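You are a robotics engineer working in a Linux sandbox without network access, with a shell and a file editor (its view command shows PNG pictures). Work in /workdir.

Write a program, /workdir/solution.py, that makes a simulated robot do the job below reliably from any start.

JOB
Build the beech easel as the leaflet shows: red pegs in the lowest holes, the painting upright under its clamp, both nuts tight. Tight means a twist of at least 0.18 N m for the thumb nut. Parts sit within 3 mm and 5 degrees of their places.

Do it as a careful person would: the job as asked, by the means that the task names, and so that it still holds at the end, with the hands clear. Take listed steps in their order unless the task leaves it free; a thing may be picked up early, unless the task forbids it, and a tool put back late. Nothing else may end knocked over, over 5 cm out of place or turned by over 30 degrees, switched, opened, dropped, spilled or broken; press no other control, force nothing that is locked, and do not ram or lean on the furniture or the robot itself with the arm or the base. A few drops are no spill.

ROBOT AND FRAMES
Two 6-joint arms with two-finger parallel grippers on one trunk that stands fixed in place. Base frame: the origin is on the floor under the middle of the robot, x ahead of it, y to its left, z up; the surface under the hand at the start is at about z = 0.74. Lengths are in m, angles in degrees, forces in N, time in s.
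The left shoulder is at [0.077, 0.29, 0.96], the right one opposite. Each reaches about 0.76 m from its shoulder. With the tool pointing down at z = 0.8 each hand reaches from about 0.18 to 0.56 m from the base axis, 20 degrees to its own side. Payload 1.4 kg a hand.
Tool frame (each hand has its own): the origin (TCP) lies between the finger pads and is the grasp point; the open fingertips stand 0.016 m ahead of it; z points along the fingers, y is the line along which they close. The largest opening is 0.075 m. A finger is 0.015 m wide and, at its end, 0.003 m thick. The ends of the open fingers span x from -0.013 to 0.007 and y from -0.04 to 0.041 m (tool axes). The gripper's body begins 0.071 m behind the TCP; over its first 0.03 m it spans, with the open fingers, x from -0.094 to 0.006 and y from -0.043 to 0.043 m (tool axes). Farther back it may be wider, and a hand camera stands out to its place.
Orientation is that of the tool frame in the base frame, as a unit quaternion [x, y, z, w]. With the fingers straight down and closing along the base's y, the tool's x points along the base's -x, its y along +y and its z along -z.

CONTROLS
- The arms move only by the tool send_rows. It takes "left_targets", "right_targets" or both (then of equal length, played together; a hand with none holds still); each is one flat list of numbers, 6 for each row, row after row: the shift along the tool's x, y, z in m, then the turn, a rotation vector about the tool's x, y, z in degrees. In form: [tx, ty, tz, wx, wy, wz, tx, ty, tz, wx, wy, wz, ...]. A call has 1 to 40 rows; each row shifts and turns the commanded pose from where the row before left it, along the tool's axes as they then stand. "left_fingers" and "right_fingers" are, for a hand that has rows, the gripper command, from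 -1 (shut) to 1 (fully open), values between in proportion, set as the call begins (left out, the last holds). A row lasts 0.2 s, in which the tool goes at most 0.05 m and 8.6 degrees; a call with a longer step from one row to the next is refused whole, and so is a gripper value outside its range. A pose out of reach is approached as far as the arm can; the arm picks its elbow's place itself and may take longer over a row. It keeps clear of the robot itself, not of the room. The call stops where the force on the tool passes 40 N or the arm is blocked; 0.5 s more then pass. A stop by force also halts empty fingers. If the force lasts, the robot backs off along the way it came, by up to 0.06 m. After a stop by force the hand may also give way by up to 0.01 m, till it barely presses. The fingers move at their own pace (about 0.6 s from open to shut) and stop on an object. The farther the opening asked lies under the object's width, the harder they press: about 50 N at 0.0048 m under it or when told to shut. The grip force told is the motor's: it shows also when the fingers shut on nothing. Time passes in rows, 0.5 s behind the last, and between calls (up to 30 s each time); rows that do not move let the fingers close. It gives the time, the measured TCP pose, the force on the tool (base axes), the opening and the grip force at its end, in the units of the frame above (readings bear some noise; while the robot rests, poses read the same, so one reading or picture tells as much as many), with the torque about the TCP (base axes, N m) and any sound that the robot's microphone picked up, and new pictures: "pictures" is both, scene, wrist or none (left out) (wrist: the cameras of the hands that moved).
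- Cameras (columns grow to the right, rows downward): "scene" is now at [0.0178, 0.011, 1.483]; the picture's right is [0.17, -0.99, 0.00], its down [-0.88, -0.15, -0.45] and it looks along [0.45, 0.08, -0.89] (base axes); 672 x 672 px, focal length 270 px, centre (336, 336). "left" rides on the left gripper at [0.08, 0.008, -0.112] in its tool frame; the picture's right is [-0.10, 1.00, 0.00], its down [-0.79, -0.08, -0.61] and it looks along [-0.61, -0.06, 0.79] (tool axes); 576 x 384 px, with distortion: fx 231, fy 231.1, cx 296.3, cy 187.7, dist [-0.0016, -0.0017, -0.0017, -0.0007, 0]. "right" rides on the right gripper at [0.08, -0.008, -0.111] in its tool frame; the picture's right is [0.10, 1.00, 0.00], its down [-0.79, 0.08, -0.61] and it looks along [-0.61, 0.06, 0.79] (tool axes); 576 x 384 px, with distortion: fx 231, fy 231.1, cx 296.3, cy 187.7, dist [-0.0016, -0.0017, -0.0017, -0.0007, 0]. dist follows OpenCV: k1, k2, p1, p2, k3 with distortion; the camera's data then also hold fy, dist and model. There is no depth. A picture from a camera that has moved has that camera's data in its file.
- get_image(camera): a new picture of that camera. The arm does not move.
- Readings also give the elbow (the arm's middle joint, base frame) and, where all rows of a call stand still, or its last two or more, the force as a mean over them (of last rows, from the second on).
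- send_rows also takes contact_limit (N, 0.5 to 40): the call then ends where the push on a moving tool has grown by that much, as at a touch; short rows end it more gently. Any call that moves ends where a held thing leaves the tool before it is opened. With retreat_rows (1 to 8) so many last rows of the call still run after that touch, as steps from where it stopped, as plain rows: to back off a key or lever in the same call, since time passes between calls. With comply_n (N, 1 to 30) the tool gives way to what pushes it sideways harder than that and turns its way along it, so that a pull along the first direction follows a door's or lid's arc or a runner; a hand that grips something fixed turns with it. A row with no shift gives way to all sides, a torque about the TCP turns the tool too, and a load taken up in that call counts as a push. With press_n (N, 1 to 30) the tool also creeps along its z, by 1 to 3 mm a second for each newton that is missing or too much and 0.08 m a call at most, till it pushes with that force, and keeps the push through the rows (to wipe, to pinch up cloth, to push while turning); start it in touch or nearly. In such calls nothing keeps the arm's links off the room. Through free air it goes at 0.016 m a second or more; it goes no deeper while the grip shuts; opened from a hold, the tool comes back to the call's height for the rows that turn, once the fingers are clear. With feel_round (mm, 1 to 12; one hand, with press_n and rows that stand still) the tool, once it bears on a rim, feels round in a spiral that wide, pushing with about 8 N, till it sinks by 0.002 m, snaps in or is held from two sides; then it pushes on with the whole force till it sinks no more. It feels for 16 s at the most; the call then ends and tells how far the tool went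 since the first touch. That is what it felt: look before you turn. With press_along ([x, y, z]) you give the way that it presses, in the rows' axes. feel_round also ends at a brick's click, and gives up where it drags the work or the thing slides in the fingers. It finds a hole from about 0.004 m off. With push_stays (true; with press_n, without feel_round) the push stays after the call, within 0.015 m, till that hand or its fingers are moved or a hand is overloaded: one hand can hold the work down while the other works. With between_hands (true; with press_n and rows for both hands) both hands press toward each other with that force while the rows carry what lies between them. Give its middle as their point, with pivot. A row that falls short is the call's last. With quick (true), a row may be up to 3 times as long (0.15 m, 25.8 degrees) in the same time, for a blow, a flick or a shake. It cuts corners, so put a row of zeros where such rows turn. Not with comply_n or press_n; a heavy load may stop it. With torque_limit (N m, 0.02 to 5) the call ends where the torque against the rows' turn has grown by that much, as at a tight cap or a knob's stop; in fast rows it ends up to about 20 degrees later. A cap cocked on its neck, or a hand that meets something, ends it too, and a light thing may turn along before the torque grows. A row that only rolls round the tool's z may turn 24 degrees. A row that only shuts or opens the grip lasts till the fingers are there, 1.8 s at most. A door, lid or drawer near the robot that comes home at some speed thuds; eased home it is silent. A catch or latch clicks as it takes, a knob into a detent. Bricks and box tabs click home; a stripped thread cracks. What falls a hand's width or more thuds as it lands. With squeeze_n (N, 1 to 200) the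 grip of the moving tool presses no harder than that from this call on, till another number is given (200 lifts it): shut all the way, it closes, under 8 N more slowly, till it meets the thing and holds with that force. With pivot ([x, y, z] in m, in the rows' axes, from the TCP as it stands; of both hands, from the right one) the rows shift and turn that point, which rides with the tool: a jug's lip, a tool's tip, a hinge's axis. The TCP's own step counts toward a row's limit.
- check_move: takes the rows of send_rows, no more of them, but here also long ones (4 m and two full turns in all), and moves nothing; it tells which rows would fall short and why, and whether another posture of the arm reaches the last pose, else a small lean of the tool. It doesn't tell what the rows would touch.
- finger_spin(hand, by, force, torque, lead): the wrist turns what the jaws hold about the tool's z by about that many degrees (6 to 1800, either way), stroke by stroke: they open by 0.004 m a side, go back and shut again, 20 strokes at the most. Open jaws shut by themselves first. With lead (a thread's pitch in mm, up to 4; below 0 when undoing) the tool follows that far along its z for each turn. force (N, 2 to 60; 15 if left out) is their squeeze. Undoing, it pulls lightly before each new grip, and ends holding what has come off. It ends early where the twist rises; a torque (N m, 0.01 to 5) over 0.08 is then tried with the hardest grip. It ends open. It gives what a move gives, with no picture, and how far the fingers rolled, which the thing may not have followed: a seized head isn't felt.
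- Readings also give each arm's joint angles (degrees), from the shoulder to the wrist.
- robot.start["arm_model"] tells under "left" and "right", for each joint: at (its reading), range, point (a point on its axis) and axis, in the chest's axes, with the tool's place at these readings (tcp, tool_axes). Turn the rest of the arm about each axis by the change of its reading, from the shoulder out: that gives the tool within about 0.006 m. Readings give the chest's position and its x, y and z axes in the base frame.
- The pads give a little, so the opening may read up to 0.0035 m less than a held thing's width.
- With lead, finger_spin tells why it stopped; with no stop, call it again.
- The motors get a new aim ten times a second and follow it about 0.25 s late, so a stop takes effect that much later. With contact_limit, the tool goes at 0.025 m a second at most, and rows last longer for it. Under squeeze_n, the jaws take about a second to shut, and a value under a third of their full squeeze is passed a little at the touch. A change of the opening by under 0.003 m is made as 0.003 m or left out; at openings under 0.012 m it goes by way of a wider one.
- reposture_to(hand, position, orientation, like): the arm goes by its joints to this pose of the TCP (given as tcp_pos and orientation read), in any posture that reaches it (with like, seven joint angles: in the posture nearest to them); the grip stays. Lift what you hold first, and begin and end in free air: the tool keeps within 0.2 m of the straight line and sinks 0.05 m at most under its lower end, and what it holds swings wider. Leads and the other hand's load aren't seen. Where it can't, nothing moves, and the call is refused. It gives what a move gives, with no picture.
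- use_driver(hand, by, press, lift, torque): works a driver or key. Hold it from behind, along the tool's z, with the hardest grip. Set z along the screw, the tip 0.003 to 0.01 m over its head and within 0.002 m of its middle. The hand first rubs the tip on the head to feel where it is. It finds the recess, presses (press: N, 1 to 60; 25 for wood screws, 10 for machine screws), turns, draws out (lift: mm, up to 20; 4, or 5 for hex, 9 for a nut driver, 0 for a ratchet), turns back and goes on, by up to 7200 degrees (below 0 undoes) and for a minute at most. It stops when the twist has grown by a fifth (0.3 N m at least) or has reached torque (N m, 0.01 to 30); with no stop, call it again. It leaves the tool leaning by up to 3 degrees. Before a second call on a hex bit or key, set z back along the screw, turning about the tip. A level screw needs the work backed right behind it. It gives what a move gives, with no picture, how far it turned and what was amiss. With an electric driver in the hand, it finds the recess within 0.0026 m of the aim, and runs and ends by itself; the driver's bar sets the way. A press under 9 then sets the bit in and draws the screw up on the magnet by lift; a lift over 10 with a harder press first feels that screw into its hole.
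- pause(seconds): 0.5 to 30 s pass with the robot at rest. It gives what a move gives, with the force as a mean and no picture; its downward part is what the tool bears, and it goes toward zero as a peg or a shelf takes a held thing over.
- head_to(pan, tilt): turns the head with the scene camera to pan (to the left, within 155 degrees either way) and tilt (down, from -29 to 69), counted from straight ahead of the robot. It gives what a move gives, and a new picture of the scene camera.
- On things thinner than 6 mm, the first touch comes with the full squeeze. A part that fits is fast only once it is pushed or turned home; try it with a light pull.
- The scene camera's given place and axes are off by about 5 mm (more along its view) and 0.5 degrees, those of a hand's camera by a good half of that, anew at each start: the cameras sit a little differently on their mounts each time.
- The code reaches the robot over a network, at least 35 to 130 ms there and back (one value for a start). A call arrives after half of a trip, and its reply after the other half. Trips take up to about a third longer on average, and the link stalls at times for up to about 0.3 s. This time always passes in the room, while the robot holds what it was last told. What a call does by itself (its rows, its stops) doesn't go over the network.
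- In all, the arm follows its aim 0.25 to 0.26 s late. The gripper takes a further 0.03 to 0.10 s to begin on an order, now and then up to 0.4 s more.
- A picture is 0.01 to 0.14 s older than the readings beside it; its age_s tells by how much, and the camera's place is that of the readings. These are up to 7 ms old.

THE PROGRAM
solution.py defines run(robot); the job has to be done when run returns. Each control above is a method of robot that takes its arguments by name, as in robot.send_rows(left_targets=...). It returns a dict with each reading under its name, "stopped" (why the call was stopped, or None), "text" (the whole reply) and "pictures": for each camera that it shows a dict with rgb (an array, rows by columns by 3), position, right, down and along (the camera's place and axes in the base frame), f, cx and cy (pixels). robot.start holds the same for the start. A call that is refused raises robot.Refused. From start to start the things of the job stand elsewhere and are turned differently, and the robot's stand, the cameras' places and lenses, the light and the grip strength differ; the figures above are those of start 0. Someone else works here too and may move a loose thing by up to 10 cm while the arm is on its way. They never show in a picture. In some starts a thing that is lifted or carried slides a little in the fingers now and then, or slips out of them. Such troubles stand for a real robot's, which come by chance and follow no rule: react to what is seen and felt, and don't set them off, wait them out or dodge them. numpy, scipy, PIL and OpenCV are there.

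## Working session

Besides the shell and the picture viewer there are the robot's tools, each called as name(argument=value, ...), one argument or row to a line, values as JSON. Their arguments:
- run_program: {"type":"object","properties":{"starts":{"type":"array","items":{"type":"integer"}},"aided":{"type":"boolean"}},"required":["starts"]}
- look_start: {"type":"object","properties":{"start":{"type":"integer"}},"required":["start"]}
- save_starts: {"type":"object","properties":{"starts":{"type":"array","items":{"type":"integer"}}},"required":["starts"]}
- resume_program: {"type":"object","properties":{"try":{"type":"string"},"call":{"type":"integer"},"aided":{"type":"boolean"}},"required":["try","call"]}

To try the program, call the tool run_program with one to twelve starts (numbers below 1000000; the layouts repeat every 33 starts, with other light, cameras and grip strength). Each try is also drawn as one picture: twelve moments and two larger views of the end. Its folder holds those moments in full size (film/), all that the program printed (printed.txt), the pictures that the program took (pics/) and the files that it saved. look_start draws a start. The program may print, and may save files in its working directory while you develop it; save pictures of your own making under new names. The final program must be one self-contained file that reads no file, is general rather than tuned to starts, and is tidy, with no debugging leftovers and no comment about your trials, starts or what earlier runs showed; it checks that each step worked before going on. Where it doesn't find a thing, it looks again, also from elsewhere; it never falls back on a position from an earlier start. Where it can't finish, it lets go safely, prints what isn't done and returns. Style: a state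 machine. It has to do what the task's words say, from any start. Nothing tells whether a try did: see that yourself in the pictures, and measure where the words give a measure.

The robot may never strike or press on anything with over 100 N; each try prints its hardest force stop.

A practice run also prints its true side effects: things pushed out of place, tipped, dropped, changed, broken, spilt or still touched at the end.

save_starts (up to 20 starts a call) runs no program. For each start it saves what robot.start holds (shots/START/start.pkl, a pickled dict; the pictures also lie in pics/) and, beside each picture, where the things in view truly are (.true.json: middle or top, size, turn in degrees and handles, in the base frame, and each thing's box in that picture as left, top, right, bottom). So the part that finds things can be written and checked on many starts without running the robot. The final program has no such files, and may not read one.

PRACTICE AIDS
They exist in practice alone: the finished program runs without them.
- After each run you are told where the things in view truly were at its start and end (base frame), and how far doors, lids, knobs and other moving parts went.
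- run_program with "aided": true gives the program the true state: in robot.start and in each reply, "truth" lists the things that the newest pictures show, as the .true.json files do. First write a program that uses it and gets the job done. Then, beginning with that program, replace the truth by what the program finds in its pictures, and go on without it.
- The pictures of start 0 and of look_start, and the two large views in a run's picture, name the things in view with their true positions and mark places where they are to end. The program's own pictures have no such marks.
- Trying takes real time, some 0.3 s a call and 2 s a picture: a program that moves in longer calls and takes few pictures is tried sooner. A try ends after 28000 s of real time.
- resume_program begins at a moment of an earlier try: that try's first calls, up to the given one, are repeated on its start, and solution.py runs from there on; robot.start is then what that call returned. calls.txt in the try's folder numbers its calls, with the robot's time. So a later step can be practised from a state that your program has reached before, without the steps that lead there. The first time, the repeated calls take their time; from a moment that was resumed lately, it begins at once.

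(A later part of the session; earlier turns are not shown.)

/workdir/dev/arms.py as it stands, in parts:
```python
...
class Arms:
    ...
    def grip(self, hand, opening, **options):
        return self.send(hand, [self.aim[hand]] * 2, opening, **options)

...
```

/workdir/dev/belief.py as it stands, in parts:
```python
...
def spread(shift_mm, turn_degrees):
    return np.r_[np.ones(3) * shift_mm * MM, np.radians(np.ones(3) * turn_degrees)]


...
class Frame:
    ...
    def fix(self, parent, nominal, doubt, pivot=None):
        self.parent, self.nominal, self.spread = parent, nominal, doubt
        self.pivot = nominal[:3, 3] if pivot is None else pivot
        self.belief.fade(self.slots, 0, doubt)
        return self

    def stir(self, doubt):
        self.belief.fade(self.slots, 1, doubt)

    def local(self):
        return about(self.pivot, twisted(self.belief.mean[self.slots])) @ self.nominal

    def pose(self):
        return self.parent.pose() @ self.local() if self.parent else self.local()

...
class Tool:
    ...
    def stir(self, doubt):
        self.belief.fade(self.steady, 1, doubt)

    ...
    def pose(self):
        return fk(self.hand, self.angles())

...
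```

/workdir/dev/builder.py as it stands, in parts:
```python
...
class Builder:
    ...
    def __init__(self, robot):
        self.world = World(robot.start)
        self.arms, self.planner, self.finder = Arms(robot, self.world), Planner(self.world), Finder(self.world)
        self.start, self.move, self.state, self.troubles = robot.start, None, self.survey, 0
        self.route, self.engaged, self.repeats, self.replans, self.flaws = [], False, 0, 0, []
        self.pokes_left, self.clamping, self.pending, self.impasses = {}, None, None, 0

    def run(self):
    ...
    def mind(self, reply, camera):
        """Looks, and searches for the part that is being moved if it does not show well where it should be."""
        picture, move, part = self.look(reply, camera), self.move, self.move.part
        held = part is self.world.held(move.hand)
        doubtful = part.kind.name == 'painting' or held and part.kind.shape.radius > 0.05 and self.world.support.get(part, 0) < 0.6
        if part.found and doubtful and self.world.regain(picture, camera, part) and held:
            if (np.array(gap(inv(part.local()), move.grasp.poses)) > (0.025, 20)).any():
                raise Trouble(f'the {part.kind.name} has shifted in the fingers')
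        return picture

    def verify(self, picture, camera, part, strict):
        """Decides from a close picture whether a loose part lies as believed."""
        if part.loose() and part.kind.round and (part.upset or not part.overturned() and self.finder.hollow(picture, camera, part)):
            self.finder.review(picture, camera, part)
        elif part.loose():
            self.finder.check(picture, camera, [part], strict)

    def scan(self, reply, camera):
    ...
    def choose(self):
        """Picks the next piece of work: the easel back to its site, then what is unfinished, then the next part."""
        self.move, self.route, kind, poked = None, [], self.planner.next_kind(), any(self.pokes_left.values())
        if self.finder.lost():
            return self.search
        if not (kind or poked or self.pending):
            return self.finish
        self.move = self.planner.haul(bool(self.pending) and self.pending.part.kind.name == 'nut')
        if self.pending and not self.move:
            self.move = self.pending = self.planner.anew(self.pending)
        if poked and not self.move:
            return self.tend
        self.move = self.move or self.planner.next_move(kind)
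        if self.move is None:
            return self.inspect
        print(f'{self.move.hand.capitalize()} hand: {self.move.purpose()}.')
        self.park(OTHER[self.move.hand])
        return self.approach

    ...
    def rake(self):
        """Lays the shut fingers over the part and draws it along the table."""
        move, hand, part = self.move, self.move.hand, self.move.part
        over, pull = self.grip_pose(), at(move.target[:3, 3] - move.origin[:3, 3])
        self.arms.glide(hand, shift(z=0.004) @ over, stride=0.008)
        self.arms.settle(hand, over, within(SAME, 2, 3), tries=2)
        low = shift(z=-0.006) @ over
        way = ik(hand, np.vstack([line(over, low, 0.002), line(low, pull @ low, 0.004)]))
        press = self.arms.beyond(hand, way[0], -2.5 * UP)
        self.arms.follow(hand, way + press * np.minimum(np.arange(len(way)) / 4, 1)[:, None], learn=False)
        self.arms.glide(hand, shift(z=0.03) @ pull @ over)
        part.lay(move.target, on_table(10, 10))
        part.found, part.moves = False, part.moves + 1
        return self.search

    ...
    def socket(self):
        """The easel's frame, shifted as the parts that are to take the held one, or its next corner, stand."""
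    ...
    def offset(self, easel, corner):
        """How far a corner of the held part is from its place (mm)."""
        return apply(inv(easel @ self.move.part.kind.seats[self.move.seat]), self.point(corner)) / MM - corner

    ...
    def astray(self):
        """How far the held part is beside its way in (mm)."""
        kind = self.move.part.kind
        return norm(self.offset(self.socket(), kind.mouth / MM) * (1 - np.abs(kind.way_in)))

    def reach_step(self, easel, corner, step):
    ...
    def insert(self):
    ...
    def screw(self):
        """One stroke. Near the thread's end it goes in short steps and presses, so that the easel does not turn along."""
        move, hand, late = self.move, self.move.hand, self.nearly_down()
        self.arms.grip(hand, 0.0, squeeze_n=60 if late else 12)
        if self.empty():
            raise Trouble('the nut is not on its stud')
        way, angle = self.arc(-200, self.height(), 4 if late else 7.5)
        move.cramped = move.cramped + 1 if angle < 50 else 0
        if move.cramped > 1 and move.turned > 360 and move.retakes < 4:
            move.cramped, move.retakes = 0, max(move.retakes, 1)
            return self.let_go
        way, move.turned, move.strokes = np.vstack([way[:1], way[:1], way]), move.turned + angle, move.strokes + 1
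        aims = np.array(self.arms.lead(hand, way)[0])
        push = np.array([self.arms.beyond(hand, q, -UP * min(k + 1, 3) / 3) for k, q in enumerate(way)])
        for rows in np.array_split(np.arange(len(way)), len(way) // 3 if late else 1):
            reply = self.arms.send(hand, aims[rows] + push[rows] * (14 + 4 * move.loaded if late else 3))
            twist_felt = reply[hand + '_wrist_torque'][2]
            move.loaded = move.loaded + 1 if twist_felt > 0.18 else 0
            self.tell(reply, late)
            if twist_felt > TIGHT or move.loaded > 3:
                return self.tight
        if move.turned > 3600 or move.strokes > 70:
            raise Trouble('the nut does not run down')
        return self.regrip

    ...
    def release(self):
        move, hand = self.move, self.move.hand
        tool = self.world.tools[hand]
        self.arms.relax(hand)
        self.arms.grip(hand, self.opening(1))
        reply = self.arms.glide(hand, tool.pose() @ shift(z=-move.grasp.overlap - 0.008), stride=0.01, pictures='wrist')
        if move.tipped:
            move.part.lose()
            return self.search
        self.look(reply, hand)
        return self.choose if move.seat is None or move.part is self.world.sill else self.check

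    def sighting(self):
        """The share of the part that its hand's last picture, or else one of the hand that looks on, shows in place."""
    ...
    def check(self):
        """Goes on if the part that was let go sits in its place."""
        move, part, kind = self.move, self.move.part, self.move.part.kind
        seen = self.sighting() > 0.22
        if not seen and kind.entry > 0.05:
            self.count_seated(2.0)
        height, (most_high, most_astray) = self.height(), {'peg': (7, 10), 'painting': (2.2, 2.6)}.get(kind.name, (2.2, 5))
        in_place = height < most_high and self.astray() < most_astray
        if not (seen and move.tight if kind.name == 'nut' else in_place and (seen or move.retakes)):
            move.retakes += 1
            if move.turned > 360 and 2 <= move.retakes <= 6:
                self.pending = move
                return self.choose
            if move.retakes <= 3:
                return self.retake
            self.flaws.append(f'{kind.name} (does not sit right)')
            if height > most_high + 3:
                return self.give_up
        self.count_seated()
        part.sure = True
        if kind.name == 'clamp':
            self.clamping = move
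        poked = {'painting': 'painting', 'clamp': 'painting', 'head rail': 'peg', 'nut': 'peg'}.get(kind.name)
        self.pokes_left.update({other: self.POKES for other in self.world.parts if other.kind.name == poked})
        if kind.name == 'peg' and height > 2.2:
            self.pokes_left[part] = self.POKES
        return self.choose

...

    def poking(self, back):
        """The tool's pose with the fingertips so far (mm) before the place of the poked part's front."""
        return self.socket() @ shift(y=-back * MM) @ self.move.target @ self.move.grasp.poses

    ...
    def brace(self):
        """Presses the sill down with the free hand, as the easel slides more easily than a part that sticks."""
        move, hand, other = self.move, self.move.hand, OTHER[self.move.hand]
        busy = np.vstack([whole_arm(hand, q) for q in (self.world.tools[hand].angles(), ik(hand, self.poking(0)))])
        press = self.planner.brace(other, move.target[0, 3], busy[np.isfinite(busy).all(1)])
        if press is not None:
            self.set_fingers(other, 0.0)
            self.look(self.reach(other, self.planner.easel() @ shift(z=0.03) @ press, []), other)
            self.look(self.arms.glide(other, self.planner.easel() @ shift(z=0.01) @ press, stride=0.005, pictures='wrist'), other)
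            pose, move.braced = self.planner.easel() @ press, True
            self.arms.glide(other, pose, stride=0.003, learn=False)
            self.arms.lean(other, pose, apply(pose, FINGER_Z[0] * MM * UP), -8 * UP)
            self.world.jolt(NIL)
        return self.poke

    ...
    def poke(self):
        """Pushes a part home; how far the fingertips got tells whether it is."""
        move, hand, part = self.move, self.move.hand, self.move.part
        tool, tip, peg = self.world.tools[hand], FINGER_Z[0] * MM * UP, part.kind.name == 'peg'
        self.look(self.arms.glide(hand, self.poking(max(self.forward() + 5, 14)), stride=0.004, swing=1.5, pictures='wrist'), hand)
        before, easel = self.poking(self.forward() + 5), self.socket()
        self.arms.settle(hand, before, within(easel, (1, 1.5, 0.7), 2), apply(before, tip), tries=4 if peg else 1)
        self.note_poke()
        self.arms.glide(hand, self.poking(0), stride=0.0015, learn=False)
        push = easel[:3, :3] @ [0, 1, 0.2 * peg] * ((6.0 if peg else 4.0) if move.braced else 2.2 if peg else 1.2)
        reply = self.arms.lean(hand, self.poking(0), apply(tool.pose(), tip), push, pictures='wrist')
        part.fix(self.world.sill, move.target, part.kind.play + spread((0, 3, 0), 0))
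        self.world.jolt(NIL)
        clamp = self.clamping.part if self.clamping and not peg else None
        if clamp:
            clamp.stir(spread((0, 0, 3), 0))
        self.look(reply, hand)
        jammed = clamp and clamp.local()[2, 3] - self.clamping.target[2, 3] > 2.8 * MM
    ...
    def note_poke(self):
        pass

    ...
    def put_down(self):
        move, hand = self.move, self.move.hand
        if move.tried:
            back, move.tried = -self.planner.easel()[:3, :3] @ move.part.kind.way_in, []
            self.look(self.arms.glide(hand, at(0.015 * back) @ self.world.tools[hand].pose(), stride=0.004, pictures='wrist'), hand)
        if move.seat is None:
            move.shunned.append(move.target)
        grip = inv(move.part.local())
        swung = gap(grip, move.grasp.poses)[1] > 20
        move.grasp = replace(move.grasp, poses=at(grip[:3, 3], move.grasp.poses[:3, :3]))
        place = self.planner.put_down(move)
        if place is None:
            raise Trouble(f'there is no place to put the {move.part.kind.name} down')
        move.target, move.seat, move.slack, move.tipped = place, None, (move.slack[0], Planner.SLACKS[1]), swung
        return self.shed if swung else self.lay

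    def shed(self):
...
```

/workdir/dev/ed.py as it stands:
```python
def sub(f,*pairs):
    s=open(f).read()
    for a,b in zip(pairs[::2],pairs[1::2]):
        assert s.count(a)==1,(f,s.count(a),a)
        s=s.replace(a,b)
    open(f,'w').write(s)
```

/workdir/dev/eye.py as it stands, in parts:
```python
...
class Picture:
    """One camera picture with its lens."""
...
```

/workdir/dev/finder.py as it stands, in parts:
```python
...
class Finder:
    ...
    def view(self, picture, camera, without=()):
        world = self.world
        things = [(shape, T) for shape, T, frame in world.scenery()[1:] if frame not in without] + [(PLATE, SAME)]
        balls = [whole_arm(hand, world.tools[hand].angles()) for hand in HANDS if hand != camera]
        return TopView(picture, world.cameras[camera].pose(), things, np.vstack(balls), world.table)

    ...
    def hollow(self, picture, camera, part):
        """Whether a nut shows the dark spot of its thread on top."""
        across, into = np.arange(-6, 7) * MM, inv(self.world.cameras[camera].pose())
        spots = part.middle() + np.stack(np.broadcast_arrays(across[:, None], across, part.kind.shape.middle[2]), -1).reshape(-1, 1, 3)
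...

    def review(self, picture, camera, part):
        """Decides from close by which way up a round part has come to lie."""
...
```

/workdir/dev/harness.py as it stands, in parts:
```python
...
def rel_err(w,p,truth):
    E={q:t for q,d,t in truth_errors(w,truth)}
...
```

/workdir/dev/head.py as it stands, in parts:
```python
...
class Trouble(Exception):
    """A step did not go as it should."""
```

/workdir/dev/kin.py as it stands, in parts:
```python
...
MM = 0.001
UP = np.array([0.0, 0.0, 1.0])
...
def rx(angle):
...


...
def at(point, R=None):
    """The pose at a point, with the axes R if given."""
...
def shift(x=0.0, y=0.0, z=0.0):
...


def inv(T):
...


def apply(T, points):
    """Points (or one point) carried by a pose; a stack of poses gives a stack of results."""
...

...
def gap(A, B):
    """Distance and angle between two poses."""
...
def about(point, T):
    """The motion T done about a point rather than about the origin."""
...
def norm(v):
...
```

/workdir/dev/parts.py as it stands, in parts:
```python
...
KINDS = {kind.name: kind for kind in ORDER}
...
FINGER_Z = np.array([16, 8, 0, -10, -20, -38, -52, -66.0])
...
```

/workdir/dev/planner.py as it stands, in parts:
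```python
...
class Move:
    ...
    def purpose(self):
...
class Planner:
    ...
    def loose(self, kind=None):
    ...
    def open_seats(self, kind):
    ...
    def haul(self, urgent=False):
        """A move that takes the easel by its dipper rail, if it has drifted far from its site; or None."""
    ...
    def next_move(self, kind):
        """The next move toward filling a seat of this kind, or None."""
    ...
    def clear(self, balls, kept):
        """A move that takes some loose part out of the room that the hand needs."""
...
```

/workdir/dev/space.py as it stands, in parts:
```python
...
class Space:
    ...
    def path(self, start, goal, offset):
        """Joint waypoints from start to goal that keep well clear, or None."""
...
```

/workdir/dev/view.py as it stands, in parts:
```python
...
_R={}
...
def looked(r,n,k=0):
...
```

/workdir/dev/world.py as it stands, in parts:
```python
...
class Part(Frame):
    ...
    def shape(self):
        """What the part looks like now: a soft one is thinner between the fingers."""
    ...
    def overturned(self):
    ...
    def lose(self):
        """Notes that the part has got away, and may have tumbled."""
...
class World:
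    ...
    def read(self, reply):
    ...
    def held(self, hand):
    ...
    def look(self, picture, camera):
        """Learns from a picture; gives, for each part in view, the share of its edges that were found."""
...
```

View /tmp/a.png

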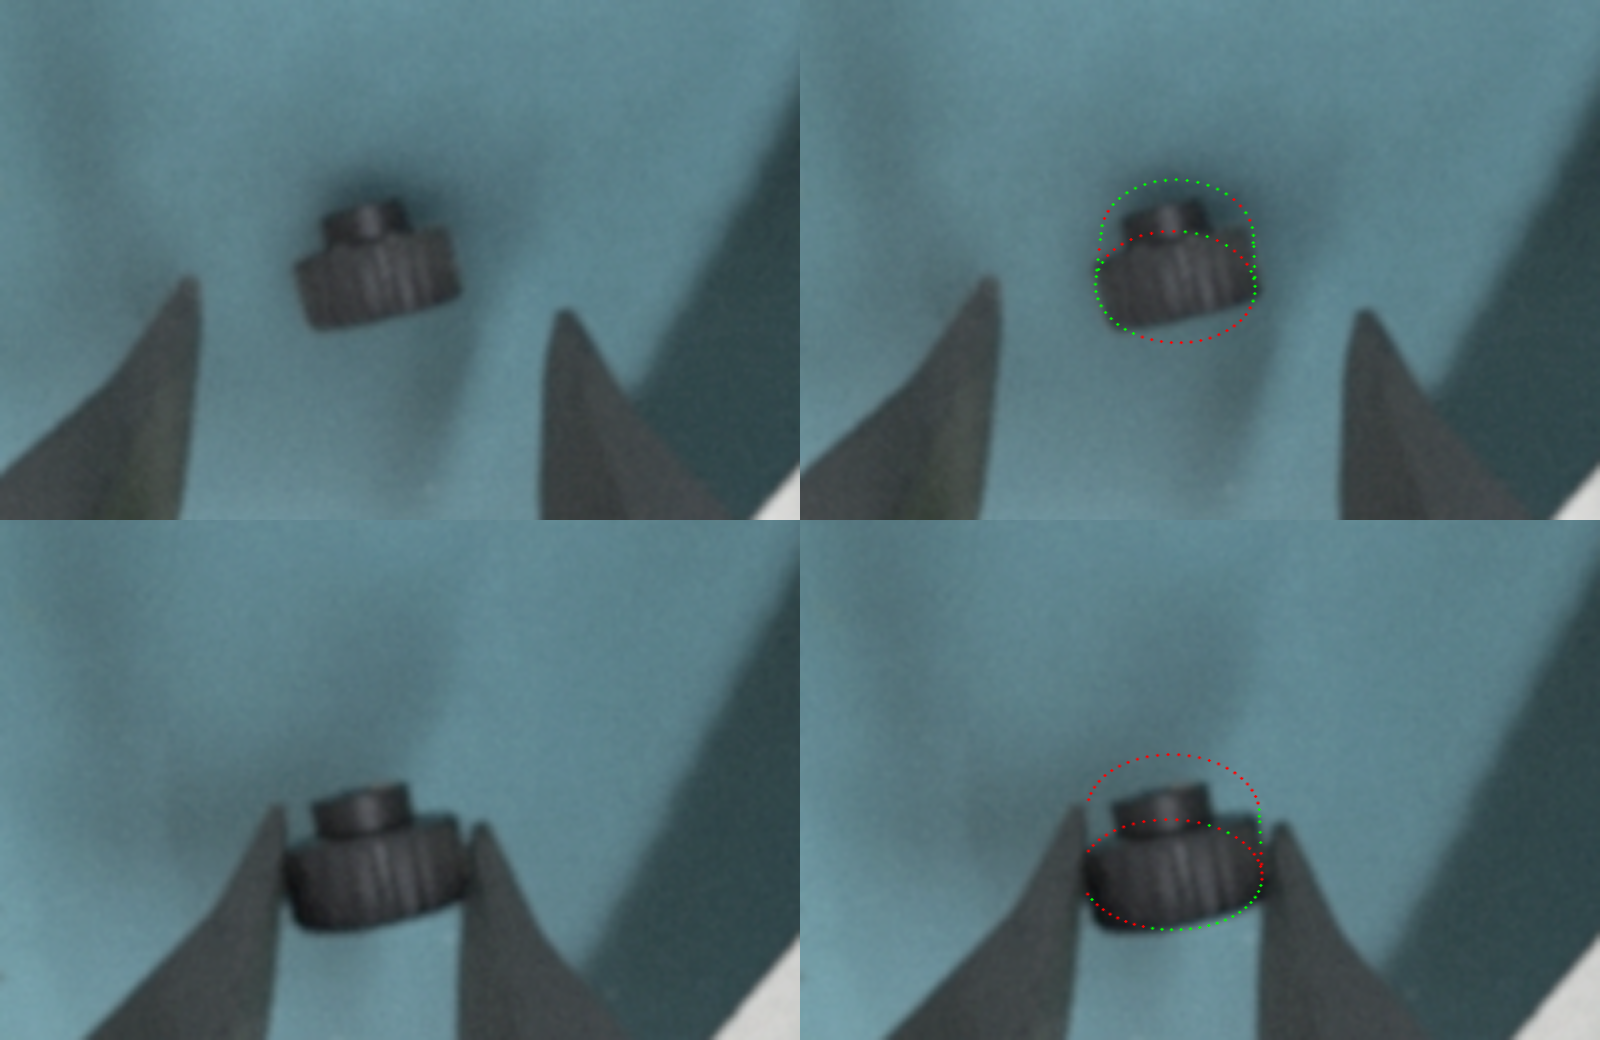

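```bash
cd /workdir; grep -n "def ways_up" -A14 dev/*.py | head -30; sed -n 205,236p dev/finder.py; sed -n 1,75p dev/grasps.py; grep -h -A3 "approach nut\|approach cup" runs/053*/out.txt | grep -o " \(nut\|cup\):0\.[0-9]* err" | sort | awk '{printf "%s ",$1}'
```

```text
dev/finder.py:19:def ways_up(kind):
dev/finder.py-20-    """The directions that may point up when a part lies on the table, the usual one first."""
dev/finder.py-21-    if kind.round:
dev/finder.py-22-        return [(0, 0, 1), (0, 1, 0), (0, 0, -1), (0, 0.956, 0.29), (0, 0.69, 0.72)][:5 if kind.name == 'nut' else 2]
dev/finder.py-23-    size = kind.shape.hi - kind.shape.lo
dev/finder.py-24-    axes = [tuple(np.eye(3)[k] * s + 0.0) for k in (2, 0, 1) for s in (1, -1) if size[k] < 0.105]
dev/finder.py-25-    kept = [upward_axis(kind.rest)]
dev/finder.py-26-    for up in axes:
dev/finder.py-27-        if (np.abs(kind.spins[:, :3, :3] @ up - np.array(kept)[:, None]).max(-1) > 0.01).all():
dev/finder.py-28-            kept.append(up)
dev/finder.py-29-    return kept
dev/finder.py-30-
dev/finder.py-31-
dev/finder.py-32-@functools.cache
dev/finder.py-33-def probes_of(name, up):
        return self.cover(kind, turned)[self.cover(kind, T)].mean() > 0.6 and self.rate(kind, turned)[0] > 1.02 * self.rate(kind, T)[0]

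    def cover(self, kind, T):
        window, _, _, covered = self.render(kind.shape, T)
        mask = np.zeros(MAP.shape[:2], bool)
        mask[window] = covered
        return mask


class Finder:
    """Finds the parts, the table's free top and the other things on it."""
    LIKELY = {'beech': 0.84, 'walnut': 0.8, 'red': 0.7, 'black': 0.86, 'canvas': 0.7, 'steel': 0.5}

    def __init__(self, world):
        self.world = world

    def view(self, picture, camera, without=()):
        world = self.world
        things = [(shape, T) for shape, T, frame in world.scenery()[1:] if frame not in without] + [(PLATE, SAME)]
        balls = [whole_arm(hand, world.tools[hand].angles()) for hand in HANDS if hand != camera]
        return TopView(picture, world.cameras[camera].pose(), things, np.vstack(balls), world.table)

    def check(self, picture, camera, parts, strict=False):
        """Counts as lost those of some loose parts whose places are in sight and do not show them."""
        view = self.view(picture, camera, parts)
        for part in parts:
            gain, quality, in_sight = view.rate(part.kind, part.pose())
            if in_sight > 0.5 and unit(view.eye - part.middle())[2] > 0.55:
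                least = self.LIKELY[part.kind.shape.surface] - (0.05 if strict else 0.35)
                part.found = gain > 0 and quality > least or self.world.support.get(part, 0) > 0.65
                part.found &= not (strict and view.turned_round(part.kind, part.pose()))


# ---------------------------------------------------------------- grasps

@dataclass
class Grasps:
    """Tool poses in a part's frame, with the width gripped, the fingers' overlap and a cost."""
    poses: np.ndarray
    width: np.ndarray
    overlap: np.ndarray
    cost: np.ndarray

    def __getitem__(self, which):
        return Grasps(self.poses[which], self.width[which], self.overlap[which], self.cost[which])


@functools.cache
def grasps_of(name, up):
    """The ways to take a part from above when its axis `up` (a tuple) points up."""
    kind, up = KINDS[name], np.array(up, float)
    upward = int(np.abs(up).argmax())
    pitch = np.r_[-55:56:5.0]
    rows = []
    for box, across, flip in itertools.product(np.array(kind.grips, float).reshape(-1, 3, 2) * MM, range(3), (1, -1)):
        width, along = np.ptp(box[across]), 3 - upward - across
        if across == upward or width > 0.06 or kind.round and (across or flip < 0 and upward == 2):
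            continue
        bottom, top = np.sort(box[upward] * up[upward])
        tip = max(bottom + 0.003, top - 0.023)
        y = np.eye(3)[across] * flip
        level = at(np.zeros(3), np.c_[np.cross(y, -up), y, -up])
        inset = max(np.ptp(box[along]) / 2 - 0.008, 0)
        for offset in np.linspace(-inset, inset, 2 * int(inset / 0.009 + 0.5) + 1):
            point = box.mean(1) + np.eye(3)[along] * offset
            point[upward] = 0
            height = tip + 0.007 * np.cos(np.radians(pitch)) + 0.006 * np.abs(np.sin(np.radians(pitch)))
            poses = at(point + up * height[:, None]) @ level @ ry(pitch) @ shift(z=-0.009)
            cost = (np.square((point[along] - kind.spot[along]) / 0.045) + np.square(pitch / 35)
                    + 1.5 * (level[:3, 0] @ kind.view < -0.5) + 1.5 * (top - tip < 0.0091 < kind.shape.hi[2] - 0.006))
            overlap = ((kind.bulk * up[:, None]).max() - tip) / np.cos(np.radians(pitch))
            rows.append((poses, np.full(len(pitch), width), overlap, cost))
    if not rows:
        raise Trouble(f'the {name} cannot be taken as it lies')
    grasps = Grasps(*[np.concatenate(column) for column in zip(*rows)])
    lying = resting(kind, tuple(up))
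    room, _ = hand_room('left', lying @ grasps.poses, grasps.width, Obstacles().add_part(kind, lying))
    return grasps[np.isfinite(room_cost(room))]


def hand_room(hand, poses, width, obstacles, table_z=TABLE_Z, slack=(0.014, 0.009)):
    """The room that the opened hand has at some poses, and by how much it is best opened there."""
    room = np.zeros((len(slack), len(poses)))
    for w, (k, extra) in itertools.product(np.unique(width), enumerate(slack)):
        balls = hand_balls(hand, min(w + extra, FULL_OPENING))
        for some in np.array_split(np.nonzero(width == w)[0], len(poses) // 200 + 1):
            if len(some):
                placed = carried(poses[some], balls)
                room[k, some] = np.minimum(obstacles.clearance(placed), over_table(placed, table_z) * 2)
    return room.max(0), np.array(slack)[room.argmax(0)]


def room_cost(room):
    return np.where(room > 0.0028, np.square(np.maximum(0.007 - room, 0) / 0.003), np.inf)


def reach_cost(hand, poses, offset):
    """Poses (..., n, 4, 4) that an arm is to pass through: what it costs that they are near its limits."""
    q = ik(hand, poses)
    margin = joint_margin(q - offset).min(-1)
    smooth = np.nan_to_num(np.abs(np.diff(q, axis=-2)).max((-1, -2), initial=0), nan=99) < 50
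    stretch = np.square(np.maximum(62 - q[..., 2].min(-1), 0) / 18)
    return np.where((margin > 3) & smooth, np.square(np.maximum(12 - margin, 0) / 7) + stretch, np.inf)


def span_cost(hand, poses):
    """The cost of fitting a part far from the shoulder, where the arm moves more coarsely."""
cup:0.21 cup:0.39 cup:0.39 cup:0.44 cup:0.44 cup:0.47 cup:0.47 cup:0.48 cup:0.48 cup:0.48 cup:0.50 cup:0.50 cup:0.52 cup:0.53 cup:0.53 cup:0.55 cup:0.57 cup:0.59 cup:0.60 cup:0.61 cup:0.65 cup:0.74 nut:0.41 nut:0.43 nut:0.45 nut:0.46 nut:0.56 nut:0.62 nut:0.65 nut:0.67 nut:0.69 nut:0.69 nut:0.70 nut:0.70 nut:0.71 nut:0.71 nut:0.72 nut:0.72 nut:0.73 nut:0.73 nut:0.74 nut:0.74 nut:0.75 nut:0.75 nut:0.75 nut:0.77 nut:0.77 nut:0.78 nut:0.78 nut:0.78 nut:0.78 nut:0.78 nut:0.78 nut:0.79 nut:0.79 nut:0.79 nut:0.79 nut:0.80 nut:0.81 nut:0.81 nut:0.81 nut:0.81 nut:0.81 nut:0.81 nut:0.82 nut:0.82 nut:0.84 nut:0.84 nut:0.85 nut:0.85 nut:0.85 nut:0.86 nut:0.86 nut:0.86 nut:0.86 nut:0.89 nut:0.89 nut:0.92 
```

```bash
cd /workdir; cat > /tmp/t65.py <<'E'
import sys,re; sys.path.insert(0,'/workdir/dev')
from view import *
import view
for r in sys.argv[1:]:
    O=open(f'/workdir/runs/{r}/out.txt').read()
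    ns=[int(m) for m in re.findall(r'release painting \w+ seat 0\n  look#(\d+)',O)]
    for n in ns:
        out=[]
        for mode in (0,3,5,'h'):
            b,cam,pic,truth=looked(r,n); w=b.world; p=b.move.part; P=Picture(pic)
            if mode=='h':
                T=p.local(); best=[]
                for lean in (0,3,6):
                    b,cam,pic,truth=looked(r,n); w=b.world; p=b.move.part
                    p.fix(w.sill,about(p.pivot,rx(lean))@T,p.kind.play*1.3,p.pivot); s=w.look(P,cam); best.append('%.2f %s'%(s.get(p,-1),rel_err(w,p,truth).round(1)))
                out.append(' / '.join(best)); continue
            if mode: p.stir(spread(0,(mode,0,0)))
            s=w.look(P,cam); out.append('%.2f %s'%(s.get(p,-1),rel_err(w,p,truth).round(1)))
        print(r[-3:],n,[t.get('tilt') for t in truth if 'painting' in t['name']][:1],' | '.join(out),flush=True)
    view._R.clear()
E
(python3 /tmp/t65.py 053_start75 053_start90 053_start88 053_start104 > /tmp/o1.txt 2>&1 &) ; python3 /tmp/t65.py 053_start101 053_start103 053_start99 053_start111 053_start82; sleep 2; cat /tmp/o1.txt; grep -h -B1 -A6 "approach nut" runs/053*/out.txt | grep "nut:0.4[13] err"; grep -l "nut:0.41 err" runs/053*/out.txt
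```

```text
101 612 [3] 0.34 [-0.9  5.4  1. ] | 0.85 [-0.8  0.1  0.9] | 0.85 [-0.9  0.1  0.9] | 0.34 [-1.   5.5  1. ] / 0.86 [-0.9 -0.   0.9] / 0.84 [-0.8  0.3  0.9]
103 612 [2] 0.78 [-2.2 -0.4  1.1] | 0.79 [-2.1 -0.1  1.1] | 0.79 [-2.1 -0.1  1.1] | 0.79 [-2.2 -0.3  1.1] / 0.79 [-2.2  0.1  1.1] / 0.04 [ 0.9 -4.4  0.9]
t99 596 [2] 0.88 [-1.1 -2.   1. ] | 0.89 [-1.1 -1.8  1. ] | 0.89 [-1.1 -1.7  1. ] | 0.89 [-1.1 -1.9  1. ] / 0.89 [-1.  -1.5  1. ] / 0.12 [ 1.  -6.1  0.8]
111 773 [2] 0.78 [-0.4 -0.7  0.9] | 0.79 [-0.4 -0.5  0.9] | 0.79 [-0.4 -0.5  0.9] | 0.78 [-0.4 -0.6  0.9] / 0.79 [-0.4 -0.3  0.9] / 0.80 [-0.4  0.   0.9]
t82 682 [3] 0.38 [-0.9  2.6  1. ] | 0.73 [-1.1  0.3  0.9] | 0.73 [-0.8  0.4  0.9] | 0.38 [-0.9  2.6  1. ] / 0.73 [-0.8  0.5  0.9] / 0.73 [-0.8  0.6  0.9]
t75 646 [2] 0.63 [-1.6 -0.   0.8] | 0.66 [-1.6  0.1  0.8] | 0.66 [-1.6  0.2  0.8] | 0.64 [-1.7  0.1  0.8] / 0.67 [-1.6  0.3  0.8] / 0.69 [-1.7  0.4  0.8]
t90 608 [2] 0.38 [-0.6  2.1  1. ] | 0.70 [-0.6 -0.8  0.9] | 0.70 [-0.6 -0.8  0.9] | 0.38 [-0.7  2.1  1. ] / 0.70 [-0.6 -0.8  0.8] / 0.70 [-0.6 -0.5  0.8]
t88 623 [2] 0.41 [-1.8  3.6  1. ] | 0.75 [-1.7  0.5  0.9] | 0.75 [-1.7  0.5  0.9] | 0.41 [-1.9  3.6  1. ] / 0.77 [-1.8  0.5  0.9] / 0.77 [-1.8  0.7  0.9]
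104 600 [2] 0.78 [-0.  -0.6  0.9] | 0.79 [ 0.  -0.5  0.9] | 0.79 [ 0.  -0.5  0.9] | 0.79 [ 0.  -0.6  0.9] / 0.80 [ 0.  -0.4  0.9] / 0.24 [ 0.2 -5.1  0.7]
  look#939 nut:0.43 err [-1.7 -0.5  0.9] sill [-12.   0.  -0.]
  look#940 nut:0.41 err [-2.2 -0.5  0.9] sill [-11.  -0.  -0.]
runs/053_start102/out.txt
runs/053_start103/out.txt
runs/053_start104/out.txt
runs/053_start111/out.txt
runs/053_start112/out.txt
runs/053_start75/out.txt
runs/053_start82/out.txt
runs/053_start88/out.txt
```

```bash
cd /workdir; grep -h VERDICT runs/053*/out.txt runs/050*/out.txt runs/048*/out.txt 2>/dev/null | cut -c8-330; for r in 103 99 111 75 90 88 104 82; do grep -A3 "seat painting" runs/053_start$r/out.txt | grep -v "^#" | cut -c1-110| tail -2; done
```

```text
 foot 0,0,0 | foot 0,-1,0 | dipp 0,0,0 t3 | upri 1,0,-1 | upri 0,0,-1 | ledg 1,0,0 t2
 foot 1,0,0 | foot 0,1,0 | dipp 1,1,0 t2 | upri 1,1,-1 | peg 4,-15,-4 | upri 0,1,-1 | peg -3,-16,-4 | ledg 1,0,-4 | pain 9,2,-5 | clam 1,0,-4 t3 | head 1,1,0 | nut 0,1,-1 | nut 1,1,-1
 foot 1,0,0 | foot 1,0,0 | dipp 2,1,0 t2 | cup 1,1,0 t2 | upri 0,0,-1 | upri 1,1,-1 | ledg 1,0,0 t2 | pain -1,0,-1 t2 | clam 1,0,0 t3 | head 1,1,0 | nut 1,1,-1 | nut 0,0,-1
 foot 0,1,0 | foot 0,1,0 | dipp -1,1,0 t2 | cup -1,1,0 t2 | upri 1,1,-1 | upri 0,0,-1 | ledg 0,0,0 | pain 2,1,-1 | clam 0,0,0 | head 0,2,0 | nut 0,0,-1 | nut 1,1,-1
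 foot 0,1,0 | foot 0,0,0 | dipp 1,2,0 t3 | cup 0,0,0 t3 | upri 0,1,-1 | upri 0,1,-1 | ledg 0,1,0 t2 | pain 2,0,-1 t2 | clam -1,1,0 t2 | head 1,1,0 | nut 0,1,-1 | nut 0,1,-1
 foot 0,1,0 | foot -1,1,0 | dipp -1,1,1 | cup 0,0,1 | upri -1,1,-1 | upri 0,1,-1 | ledg -1,1,0 | pain 14,2,-1 | clam -1,1,0 | head 0,1,0 | nut -1,1,-1 | nut 0,1,-1
 foot 0,1,0 | foot -1,1,0 | dipp -2,1,1 | upri 0,1,-1 | upri 0,1,-1 | peg 0,0,0
 foot -1,0,0 | foot 0,0,0 | dipp -1,1,0 t2 | cup -2,0,0 t2 | upri 0,0,-1 | ledg -1,0,0 t2 | pain -1,1,-1 t2 | clam -1,0,0 t2 | head -1,0,0 | nut -1,0,-1 | nut 0,0,-1
 foot 1,0,0 | foot 1,0,0 | dipp 1,1,0 t2 | upri 1,0,1 | upri 2,0,1 | ledg 1,-1,0 | pain 2,-1,-1 | clam 1,-1,0 t3 | head 1,0,0 | nut 1,-3,32 | nut 1,-1,-1
 foot 0,1,0 | foot 1,0,0 | dipp 1,1,0 t3 | cup 0,0,0 t3 | upri 0,0,-1 | peg 0,0,0 | upri 0,0,-1 | ledg 0,0,0 | pain 1,-1,-1 | clam 0,1,0 | head 0,1,0 | nut 0,0,-1 | nut 0,0,-1
 foot 0,-1,0 | foot 0,1,0 | dipp 0,0,0 t2 | cup 0,-1,0 t2 | upri 1,-1,-1 | upri -1,0,-1 | ledg -1,-1,0 t2 | pain -1,-2,-1 | clam 0,0,0 t3 | head 0,0,0 | nut -1,0,-1 | nut 0,-1,-1
 foot -1,1,0 | foot -1,0,0 | dipp -1,1,1 | cup -2,1,0 | upri 0,0,-1 | upri -1,1,-1 | peg -1,-1,0 | ledg -1,0,0 | pain -1,-1,-1 | clam -1,0,0 t2 | head -1,2,0 | nut -1,1,-1 | nut 0,0,-1
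 foot 0,1,0 | foot -1,1,0 | dipp -2,1,0 t2 | cup -1,0,0 t2 | upri 0,1,-1 | upri 0,0,-1 | peg 0,-2,-1 | ledg -1,0,0 | pain 0,1,-1 | clam -1,0,0 | head 0,1,0 | nut 0,0,-1 | nut 0,0,-1
 foot 0,1,0 | foot 0,0,0 | dipp 0,1,0 t3 | cup 0,0,0 t3 | upri 0,0,-1 | upri 0,1,-1 | peg 0,0,0 | ledg 0,0,0 t2 | pain 1,-2,-1 | clam 0,0,0 t3 | head 1,1,0 | nut 0,0,-1 | nut -1,0,-1
 foot -1,0,0 | foot 0,1,0 | dipp -1,0,0 t3 | cup -1,0,0 t3 | upri 0,1,-1 | upri -1,0,-1 | peg 0,0,0 | ledg 0,1,0 | pain 0,1,-1 | clam 0,1,0 t2 | head 0,1,0 | nut -1,0,-1 | nut 0,1,-1
 foot -1,1,0 | foot -1,0,0 | dipp -2,1,1 | cup -2,1,0 | upri -1,1,-1 | upri -1,1,-1 | peg -1,-1,-1 | ledg -1,0,0 | pain -1,1,-1 | clam -1,0,0 t3 | head -1,1,0 | nut -1,1,-1 | nut -1,0,-1
 foot -1,0,0 | foot -1,0,0 | dipp -1,0,1 | cup -1,0,1 | upri 0,0,-1 | peg -1,-1,-1 | upri 0,0,-1 | peg -2,-1,-1 | ledg 0,0,0 | pain 0,1,-1 | clam 0,0,0 | head 0,1,0 | nut 0,0,-1 | nut 0,0,-1
 foot -1,1,0 | foot 0,1,0 | dipp 0,1,0 t3 | cup 0,1,0 t3 | upri 1,1,-1 | upri 0,2,-1 | peg 0,0,0 | ledg 0,2,0 | pain -2,2,-1 | clam -1,1,0 | head 0,2,0 | nut 1,1,-1 | nut 0,1,-1
 foot 0,1,0 | foot 0,0,0 | dipp 1,0,0 t3 | cup 2,0,0 t3 | upri 1,0,-1 | upri 0,1,-1 | ledg 0,0,0 | pain 2,1,-1 | clam 0,0,0 | head 0,1,0 | nut 1,0,-1 | nut 0,1,-1
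 foot -1,0,0 | foot -1,0,0 | dipp -2,1,1 | cup -3,3,40 | upri 0,0,-1 | peg 0,-3,-1 | ledg -1,0,0 | pain 0,0,-1 | clam -1,-1,0 | head 0,0,0 | nut 0,0,-1 | nut 0,0,-1
 foot -1,1,0 | foot -1,1,0 | dipp -1,1,0 t3 | cup 0,0,0 t3 | upri -1,1,-1 | peg -1,-1,0 | upri 0,1,-1 | peg -1,1,0 | ledg 0,0,0 t2 | pain -1,-3,-1 t2 | clam 0,0,4 t3 | head -1,0,0 | nut 0,1,-1 | nut -1,1,-1
 foot 1,0,0 | foot 1,0,0 | dipp 1,1,0 t2 | cup 1,1,0 t2 | upri 0,1,-1 | upri 0,0,-1 | ledg 0,0,0 t3 | pain -4,-4,-1 t3 | clam 0,0,4 t3 | head 0,1,0 | nut 0,0,-1 | nut 0,1,-1
 foot 0,0,0 | foot 0,1,0 | dipp 0,1,0 t3 | cup 0,-1,0 t3 | upri 0,0,-1 | peg 0,-1,0 | upri 0,0,-1 | peg -1,0,0 | ledg 0,0,0 t2 | pain -1,0,-1 t2 | clam 0,0,0 t3 | head -1,1,0 | nut 0,0,-1 | nut 0,0,-1
 foot 0,0,0 | foot 0,0,0 | dipp 1,1,0 t3 | cup 1,0,0 t3 | upri 1,0,-1 | upri -1,0,-1 | ledg 0,0,0 t2 | pain 1,-1,-1 t2 | clam 0,0,0 t3 | head 0,0,0 | nut -1,0,-1 | nut 1,0,-1
 foot 0,1,0 | foot 0,0,0 | dipp 0,1,1 | upri 0,0,-1 | peg 1,0,0 | upri 0,1,-1
 foot 0,0,0 | foot 0,2,0 | dipp 1,1,0 t3 | cup 1,1,0 t3 | upri 0,0,-1 | upri 0,1,-1 | ledg 0,0,0 | pain -2,2,-1 | clam 0,0,0 | head 0,1,0 | nut 0,1,-1 | nut 0,0,-1
 
 
 foot 0,1,0 | foot 0,1,0 | dipp -1,1,0 t2 | upri 0,1,-1
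 foot 0,0,0 | foot 0,0,0 | dipp 0,1,1 | upri 1,0,1 | upri 1,0,-1 | peg 1,-2,-1 | ledg 0,0,0 | pain 0,0,-1 | clam 1,0,0 t2 | head 1,0,0 | nut 0,-1,-1
 foot -1,0,0 | foot -1,1,0 | dipp -2,1,1 | upri -2,0,-1 | upri -1,0,-1 | ledg -1,1,0 | pain -2,0,-1 | clam -1,1,0 | head 0,0,0 | nut -1,0,-1 | nut -2,0,-1
 foot 1,0,0 | foot 1,-1,0 | dipp 1,1,0 t3 | cup 2,0,0 t3 | upri 0,0,-1 | peg 0,-1,0 | upri 1,0,-1 | ledg 1,-1,0 | pain 0,-1,-1 | clam 1,-1,0 t3 | head 1,0,0 | nut 0,0,-1 | nut 1,0,-1
 foot -1,-1,0 | foot -1,0,0 | dipp -2,1,0 t3 | cup -1,1,0 t3 | upri 1,0,-1 | upri -1,0,-1 | peg 0,0,0 | ledg -1,0,0 | pain -1,1,-1 | clam -1,0,0 t2 | head 0,1,0 | nut -1,0,-1 | nut 1,0,-1
 foot -1,0,0 | foot -1,1,0 | dipp -2,1,1 | cup -2,1,0 | upri 0,1,-1 | upri -1,1,-1 | peg -1,0,0 | ledg -1,0,0 | pain -1,1,-1 | clam -1,0,0 | head -1,1,0 | nut 0,1,-1 | nut -1,1,-1
 foot 0,1,0 | foot -1,-1,0 | dipp -1,0,1 | cup -1,1,1 | upri 1,0,-1 | peg -1,-1,-1 | upri 0,0,-1 | ledg 0,0,0 | pain 6,2,-1 | clam 0,0,0 | head 1,1,0 | nut 0,0,-1 | nut 0,0,-1
  eye2#609 pain:0.45 err [-0.9  1.   1. ] sill [-12.  -1.  -0.]
   #609 r0 SEEN h=0.9  at -2.2 2 0.6 / 1.2 0.3 0  F 0 1 1
  eye2#593 pain:0.49 err [-0.7 -0.9  1.4] sill [ 1. -8.  0.]
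   #593 r0 SEEN h=1.4  at -1.6 3.8 1 / 1.7 0.5 0  F 0 -1 1
  eye2#770 dipp:0.28 pain:0.37 err [-0.4  0.   0.5] sill [ 7. -3. -0.]
   #770 r0 SEEN h=0.2  at 0.3 2.4 0.2 / 1.6 -0 -0  F -0 0 -0
  eye2#643 pain:0.44 err [-1.   0.3  0.6] sill [ 1. -6. -0.]
   #643 r0 SEEN h=0.4  at -0.5 2.3 0.3 / 1.2 0.1 -0.1  F 1 1 2
  eye2#605 pain:0.30 cup:0.40 err [-0.3 -1.   0.7] sill [ 1.  9. -0.]
   #605 r0 SEEN h=0.8  at -1.8 -0.6 0.5 / 1.2 0.3 -0.1  F -1 -0 2
  eye2#620 pain:0.49 err [-0.6  0.4  0.4] sill [-11.   0.   0.]
   #620 r0 SEEN h=0.3  at 0.7 0.3 0.2 / 1 -0.1 -0.2  F -0 1 0
  eye2#597 pain:0.47 err [ 0.2 -0.3  0.6] sill [1. 6. 0.]
   #597 r0 SEEN h=0.4  at 0.8 2.4 0.3 / 1 0.1 0.1  F 1 2 2
  eye2#679 pain:0.45 err [0.3 0.  0.6] sill [-14.  -4.   0.]
   #679 r0 SEEN h=0.3  at 1.1 1.4 0.3 / 1.3 0 -0.1  F -0 -1 1
```

```bash
cd /workdir/dev; cat > /tmp/e54.py <<'E'
import sys; sys.path.insert(0,'/workdir/dev')
from ed import sub
sub('builder.py',
"""        held = part is self.world.held(move.hand)
        doubtful = part.kind.name == 'painting' or held and part.kind.shape.radius > 0.05 and self.world.support.get(part, 0) < 0.6
""","""        held, painting = part is self.world.held(move.hand), part.kind.name == 'painting'
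        faint = self.world.support.get(part, 0) < (0.42 if painting else 0.6)
        doubtful = faint and part.kind.shape.radius > 0.05 if held else painting
""",
"""        if part.loose() and part.kind.round and (part.upset or not part.overturned() and self.finder.hollow(picture, camera, part)):
            self.finder.review(picture, camera, part)
        elif part.loose():
            self.finder.check(picture, camera, [part], strict)
""","""        if not part.loose():
            return
        faint = part.kind.name == 'nut' and self.world.support.get(part, 1) < 0.6
        if part.kind.round and (part.upset or faint or not part.overturned() and self.finder.hollow(picture, camera, part)):
            self.finder.review(picture, camera, part)
        else:
            self.finder.check(picture, camera, [part], strict)
""",
"""        part.found, part.moves = False, part.moves + 1
""","""        part.found, part.upset, part.moves = False, part.upset or part.kind.round, part.moves + 1
""",
"""        \"\"\"How far the held part is beside its way in (mm).\"\"\"
        kind = self.move.part.kind
        return norm(self.offset(self.socket(), kind.mouth / MM) * (1 - np.abs(kind.way_in)))
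""","""        \"\"\"How far the held part is beside its way in (mm); the painting has some room between lip and uprights.\"\"\"
        kind = self.move.part.kind
        aside = np.abs(self.offset(self.socket(), kind.mouth / MM)) * (1 - np.abs(kind.way_in))
        return norm(np.maximum(aside - 2.5 * Y * (kind.name == 'painting'), 0))
""",
"""            move.part.lose()
            return self.search
        self.look(reply, hand)
""","""            move.part.lose()
            return self.search
        if move.part.kind.name == 'painting' and move.seat is not None:
            move.part.stir(spread(0, (3.5, 0, 0)))
        self.look(reply, hand)
""",
"""        grip = inv(move.part.local())
        swung = gap(grip, move.grasp.poses)[1] > 20
        move.grasp = replace(move.grasp, poses=at(grip[:3, 3], move.grasp.poses[:3, :3]))
        place = self.planner.put_down(move)
        if place is None:
            raise Trouble(f'there is no place to put the {move.part.kind.name} down')
        move.target, move.seat, move.slack, move.tipped = place, None, (move.slack[0], Planner.SLACKS[1]), swung
        return self.shed if swung else self.lay
""","""        grip, meant = inv(move.part.local()), move.grasp
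        distance, angle = gap(grip, meant.poses)
        slid = [replace(meant, poses=at(grip[:3, 3], meant.poses[:3, :3]))] * int(distance > 0.012 and move.part.kind.shape.radius > 0.05)
        for grasp in slid + [meant]:
            place = self.planner.put_down(replace(move, grasp=grasp))
            if place is not None:
                move.target, move.seat, move.grasp, move.tipped = place, None, grasp, angle > 20
                move.slack = move.slack[0], Planner.SLACKS[1]
                return self.shed if move.tipped else self.lay
        raise Trouble(f'there is no place to put the {move.part.kind.name} down')
""",
"""        self.pokes_left, self.clamping, self.pending, self.impasses = {}, None, None, 0
""","""        self.pokes_left, self.clamping, self.pending, self.impasses, self.creeping = {}, None, None, 0, False
""",
"""        self.move = self.planner.haul(bool(self.pending) and self.pending.part.kind.name == 'nut')
        if self.pending and not self.move:
""","""        screwing = bool(self.pending) and self.pending.part.kind.name == 'nut'
        self.move = self.planner.haul(screwing and not poked)
        if self.pending and not self.move and not (screwing and poked):
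""",
"""        move.cramped = move.cramped + 1 if angle < 50 else 0
        if move.cramped > 1 and move.turned > 360 and move.retakes < 4:
""","""        move.cramped = move.cramped + 1 if angle < 50 else 0
        halfway = self.creeping and move.turned > 1300 and not move.retakes
        if halfway:
            self.mean_to_poke('peg')
        if halfway or move.cramped > 1 and move.turned > 360 and move.retakes < 4:
""",
"""        poked = {'painting': 'painting', 'clamp': 'painting', 'head rail': 'peg', 'nut': 'peg'}.get(kind.name)
        self.pokes_left.update({other: self.POKES for other in self.world.parts if other.kind.name == poked})
""","""        self.mean_to_poke({'painting': 'painting', 'clamp': 'painting', 'head rail': 'peg', 'nut': 'peg'}.get(kind.name))
""",
"""    def poking(self, back):
""","""    def mean_to_poke(self, name):
        self.pokes_left.update({part: self.POKES for part in self.world.parts if part.kind.name == name})

    def effort(self):
        \"\"\"How much harder than at first a peg is pushed and the sill is held, after pushes that have failed.\"\"\"
        part = self.move.part
        return 1 + 0.3 * max(self.POKES - self.pokes_left[part] - 2, 0) * (part.kind.name == 'peg')

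    def poking(self, back):
""",
"""apply(pose, FINGER_Z[0] * MM * UP), -8 * UP)""","""apply(pose, FINGER_Z[0] * MM * UP), -9 * self.effort() * UP)""",
"""((6.0 if peg else 4.0) if move.braced else 2.2 if peg else 1.2)""","""((6.0 * self.effort() if peg else 4.0) if move.braced else 2.2 if peg else 1.2)""",
"""        self.note_poke()
        part.fix(self.world.sill, shift(y=-np.clip(short, 0, 18)""","""        self.note_poke()
        self.creeping |= peg and short > 8 and not self.planner.open_seats(KINDS['head rail'])
        part.fix(self.world.sill, shift(y=-np.clip(short, 0, 18)""",
"""        \"\"\"One stroke. Near the thread's end it goes in short steps and presses, so that the easel does not turn along.\"\"\"
""","""        \"\"\"One stroke. Near the thread's end it goes in short steps and presses, so that the easel does not turn along.

        The nut is left for a while if the arm is cramped, or halfway if the pegs are known to creep out fast.
        \"\"\"
""")
E
python3 /tmp/e54.py; cat /tmp/t25.py; cat fake.py; cat > /tmp/t66.py <<'E'
import sys; sys.path.insert(0,'/workdir/dev')
from view import *
import view,re,glob
r='053_start82'
for n in (1076,1077):
    b,cam,pic,truth=looked(r,n); w=b.world; p=b.move.part; P=Picture(pic); w.look(P,cam); b.verify(P,cam,p,True); print(n,p.found,p.upset,p.pose()[2,:3],p.overturned(),rel_err(w,p,truth))
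    print([ (m.hand,m.cost,m.purpose()) for m in [b.planner.next_move(p.kind)] if m])
view._R.clear()
for f in glob.glob('/workdir/runs/053*/out.txt'):
    O=open(f).read(); r=f.split('/')[-2]
    for m in re.finditer(r'approach nut \w+ seat \w+\n((?:  .*\n)+)',O):
        for n,s in re.findall(r'look#(\d+).* nut:([\d.]+)',m[1]):
            if float(s)<0.68 and int(n) not in (1076,1077):
                b,cam,pic,truth=looked(r,int(n)); w=b.world; p=b.move.part; P=Picture(pic); w.look(P,cam); l=p.loose(); p.upset=True; b.verify(P,cam,p,True); print(r,n,s,'loose',l,p.found,p.upset,p.pose()[2,:3],rel_err(w,p,truth))
    view._R.clear()
E
cd ..; python3 /tmp/t66.py
```

```text
import sys; sys.path.insert(0,'/workdir/dev')
from fake import *
r,call,state,steps=sys.argv[1:5]
b=thaw(RUN(r)['marks'][(int(call),state)]); b.planner.hauls=0
b.clamping=getattr(b,"clamping",None); b.pending=None; b.impasses=0
if len(sys.argv)>5: exec(sys.argv[5])
drive(b,r,int(steps))
"""A kinematic stand-in for the robot: only for catching Python errors in new states."""
from view import *
class Fake:
    class Refused(Exception): pass
    def __init__(s,b,r):
        s.b=b; s.n=0; L=RUN(r); s.pic={l[1]:unpack(l[3]) for l in L['looks'][:40]}; s.last=dict([l[3] for l in L['log'] if 'left_wrist_force' in l[3]][-1]); s.last['truth']=None
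        for p in s.pic.values(): p['rgb']=p['rgb']*0+128
        s.q={h:b.world.tools[h].readings.copy() for h in HANDS}; s.open=dict(b.world.opening)
    def __getattr__(s,name):
        def f(**kw):
            s.n+=1; r=dict(s.last,stopped=None,text='',pictures=s.pic)
            for h in HANDS:
                if h+'_targets' in kw: s.q[h]=s.b.arms.aim[h]-Arms.SAG
                if h+'_fingers' in kw:
                    m=s.b.move; s.open[h]=max((kw[h+'_fingers']+1)*0.0375,m.grasp.width if m and m.hand==h else 0)
                T=fk(h,s.q[h]); r[h+'_tcp_pos']=T[:3,3]; r[h+'_orientation']=Rotation.from_matrix(T[:3,:3]).as_quat(); r[h+'_joint angles']=np.insert(s.q[h],2,0); r[h+'_opening']=s.open[h]
            return r
        return f
def drive(b,r,steps):
    b.arms.robot=Fake(b,r); b.__class__=Dev; globals()['KEEP']=False
    import view; Dev.look.__globals__['KEEP']=False
    b.finder.check=lambda *a,**k:None
    for _ in range(steps):
        print('#%d'%b.arms.robot.n,b.state.__name__); b.step()
        if b.state is None: break
1076 True False [0.    0.692 0.722] False [-3.216  2.92  -0.197]
[('left', np.float64(8.71220826182125), 'move the nut')]
1077 True False [0.    0.692 0.722] False [-3.473  2.874 -0.188]
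[('left', np.float64(8.8398362492084), 'move the nut')]
053_start88 939 0.43 loose True True True [-0.  0.  1.] [-1.629 -0.424  0.703]
053_start88 940 0.41 loose True True True [ 0. -0.  1.] [-2.183 -0.551  0.716]
053_start82 856 0.65 loose True True False [-0.     0.692  0.722] [ 0.305 -0.58   2.409]
053_start82 1065 0.62 loose True True False [-0. -0.  1.] [-1.765  0.075  0.448]
053_start82 1066 0.56 loose True True False [0. 0. 1.] [-1.157  1.69   0.477]
053_start104 20 0.67 loose True True False [-0.  0.  1.] [ 0.179 -0.862  0.479]
053_start103 811 0.67 loose False True True [0.007 0.006 1.   ] [-0.16   1.101 -0.764]
```

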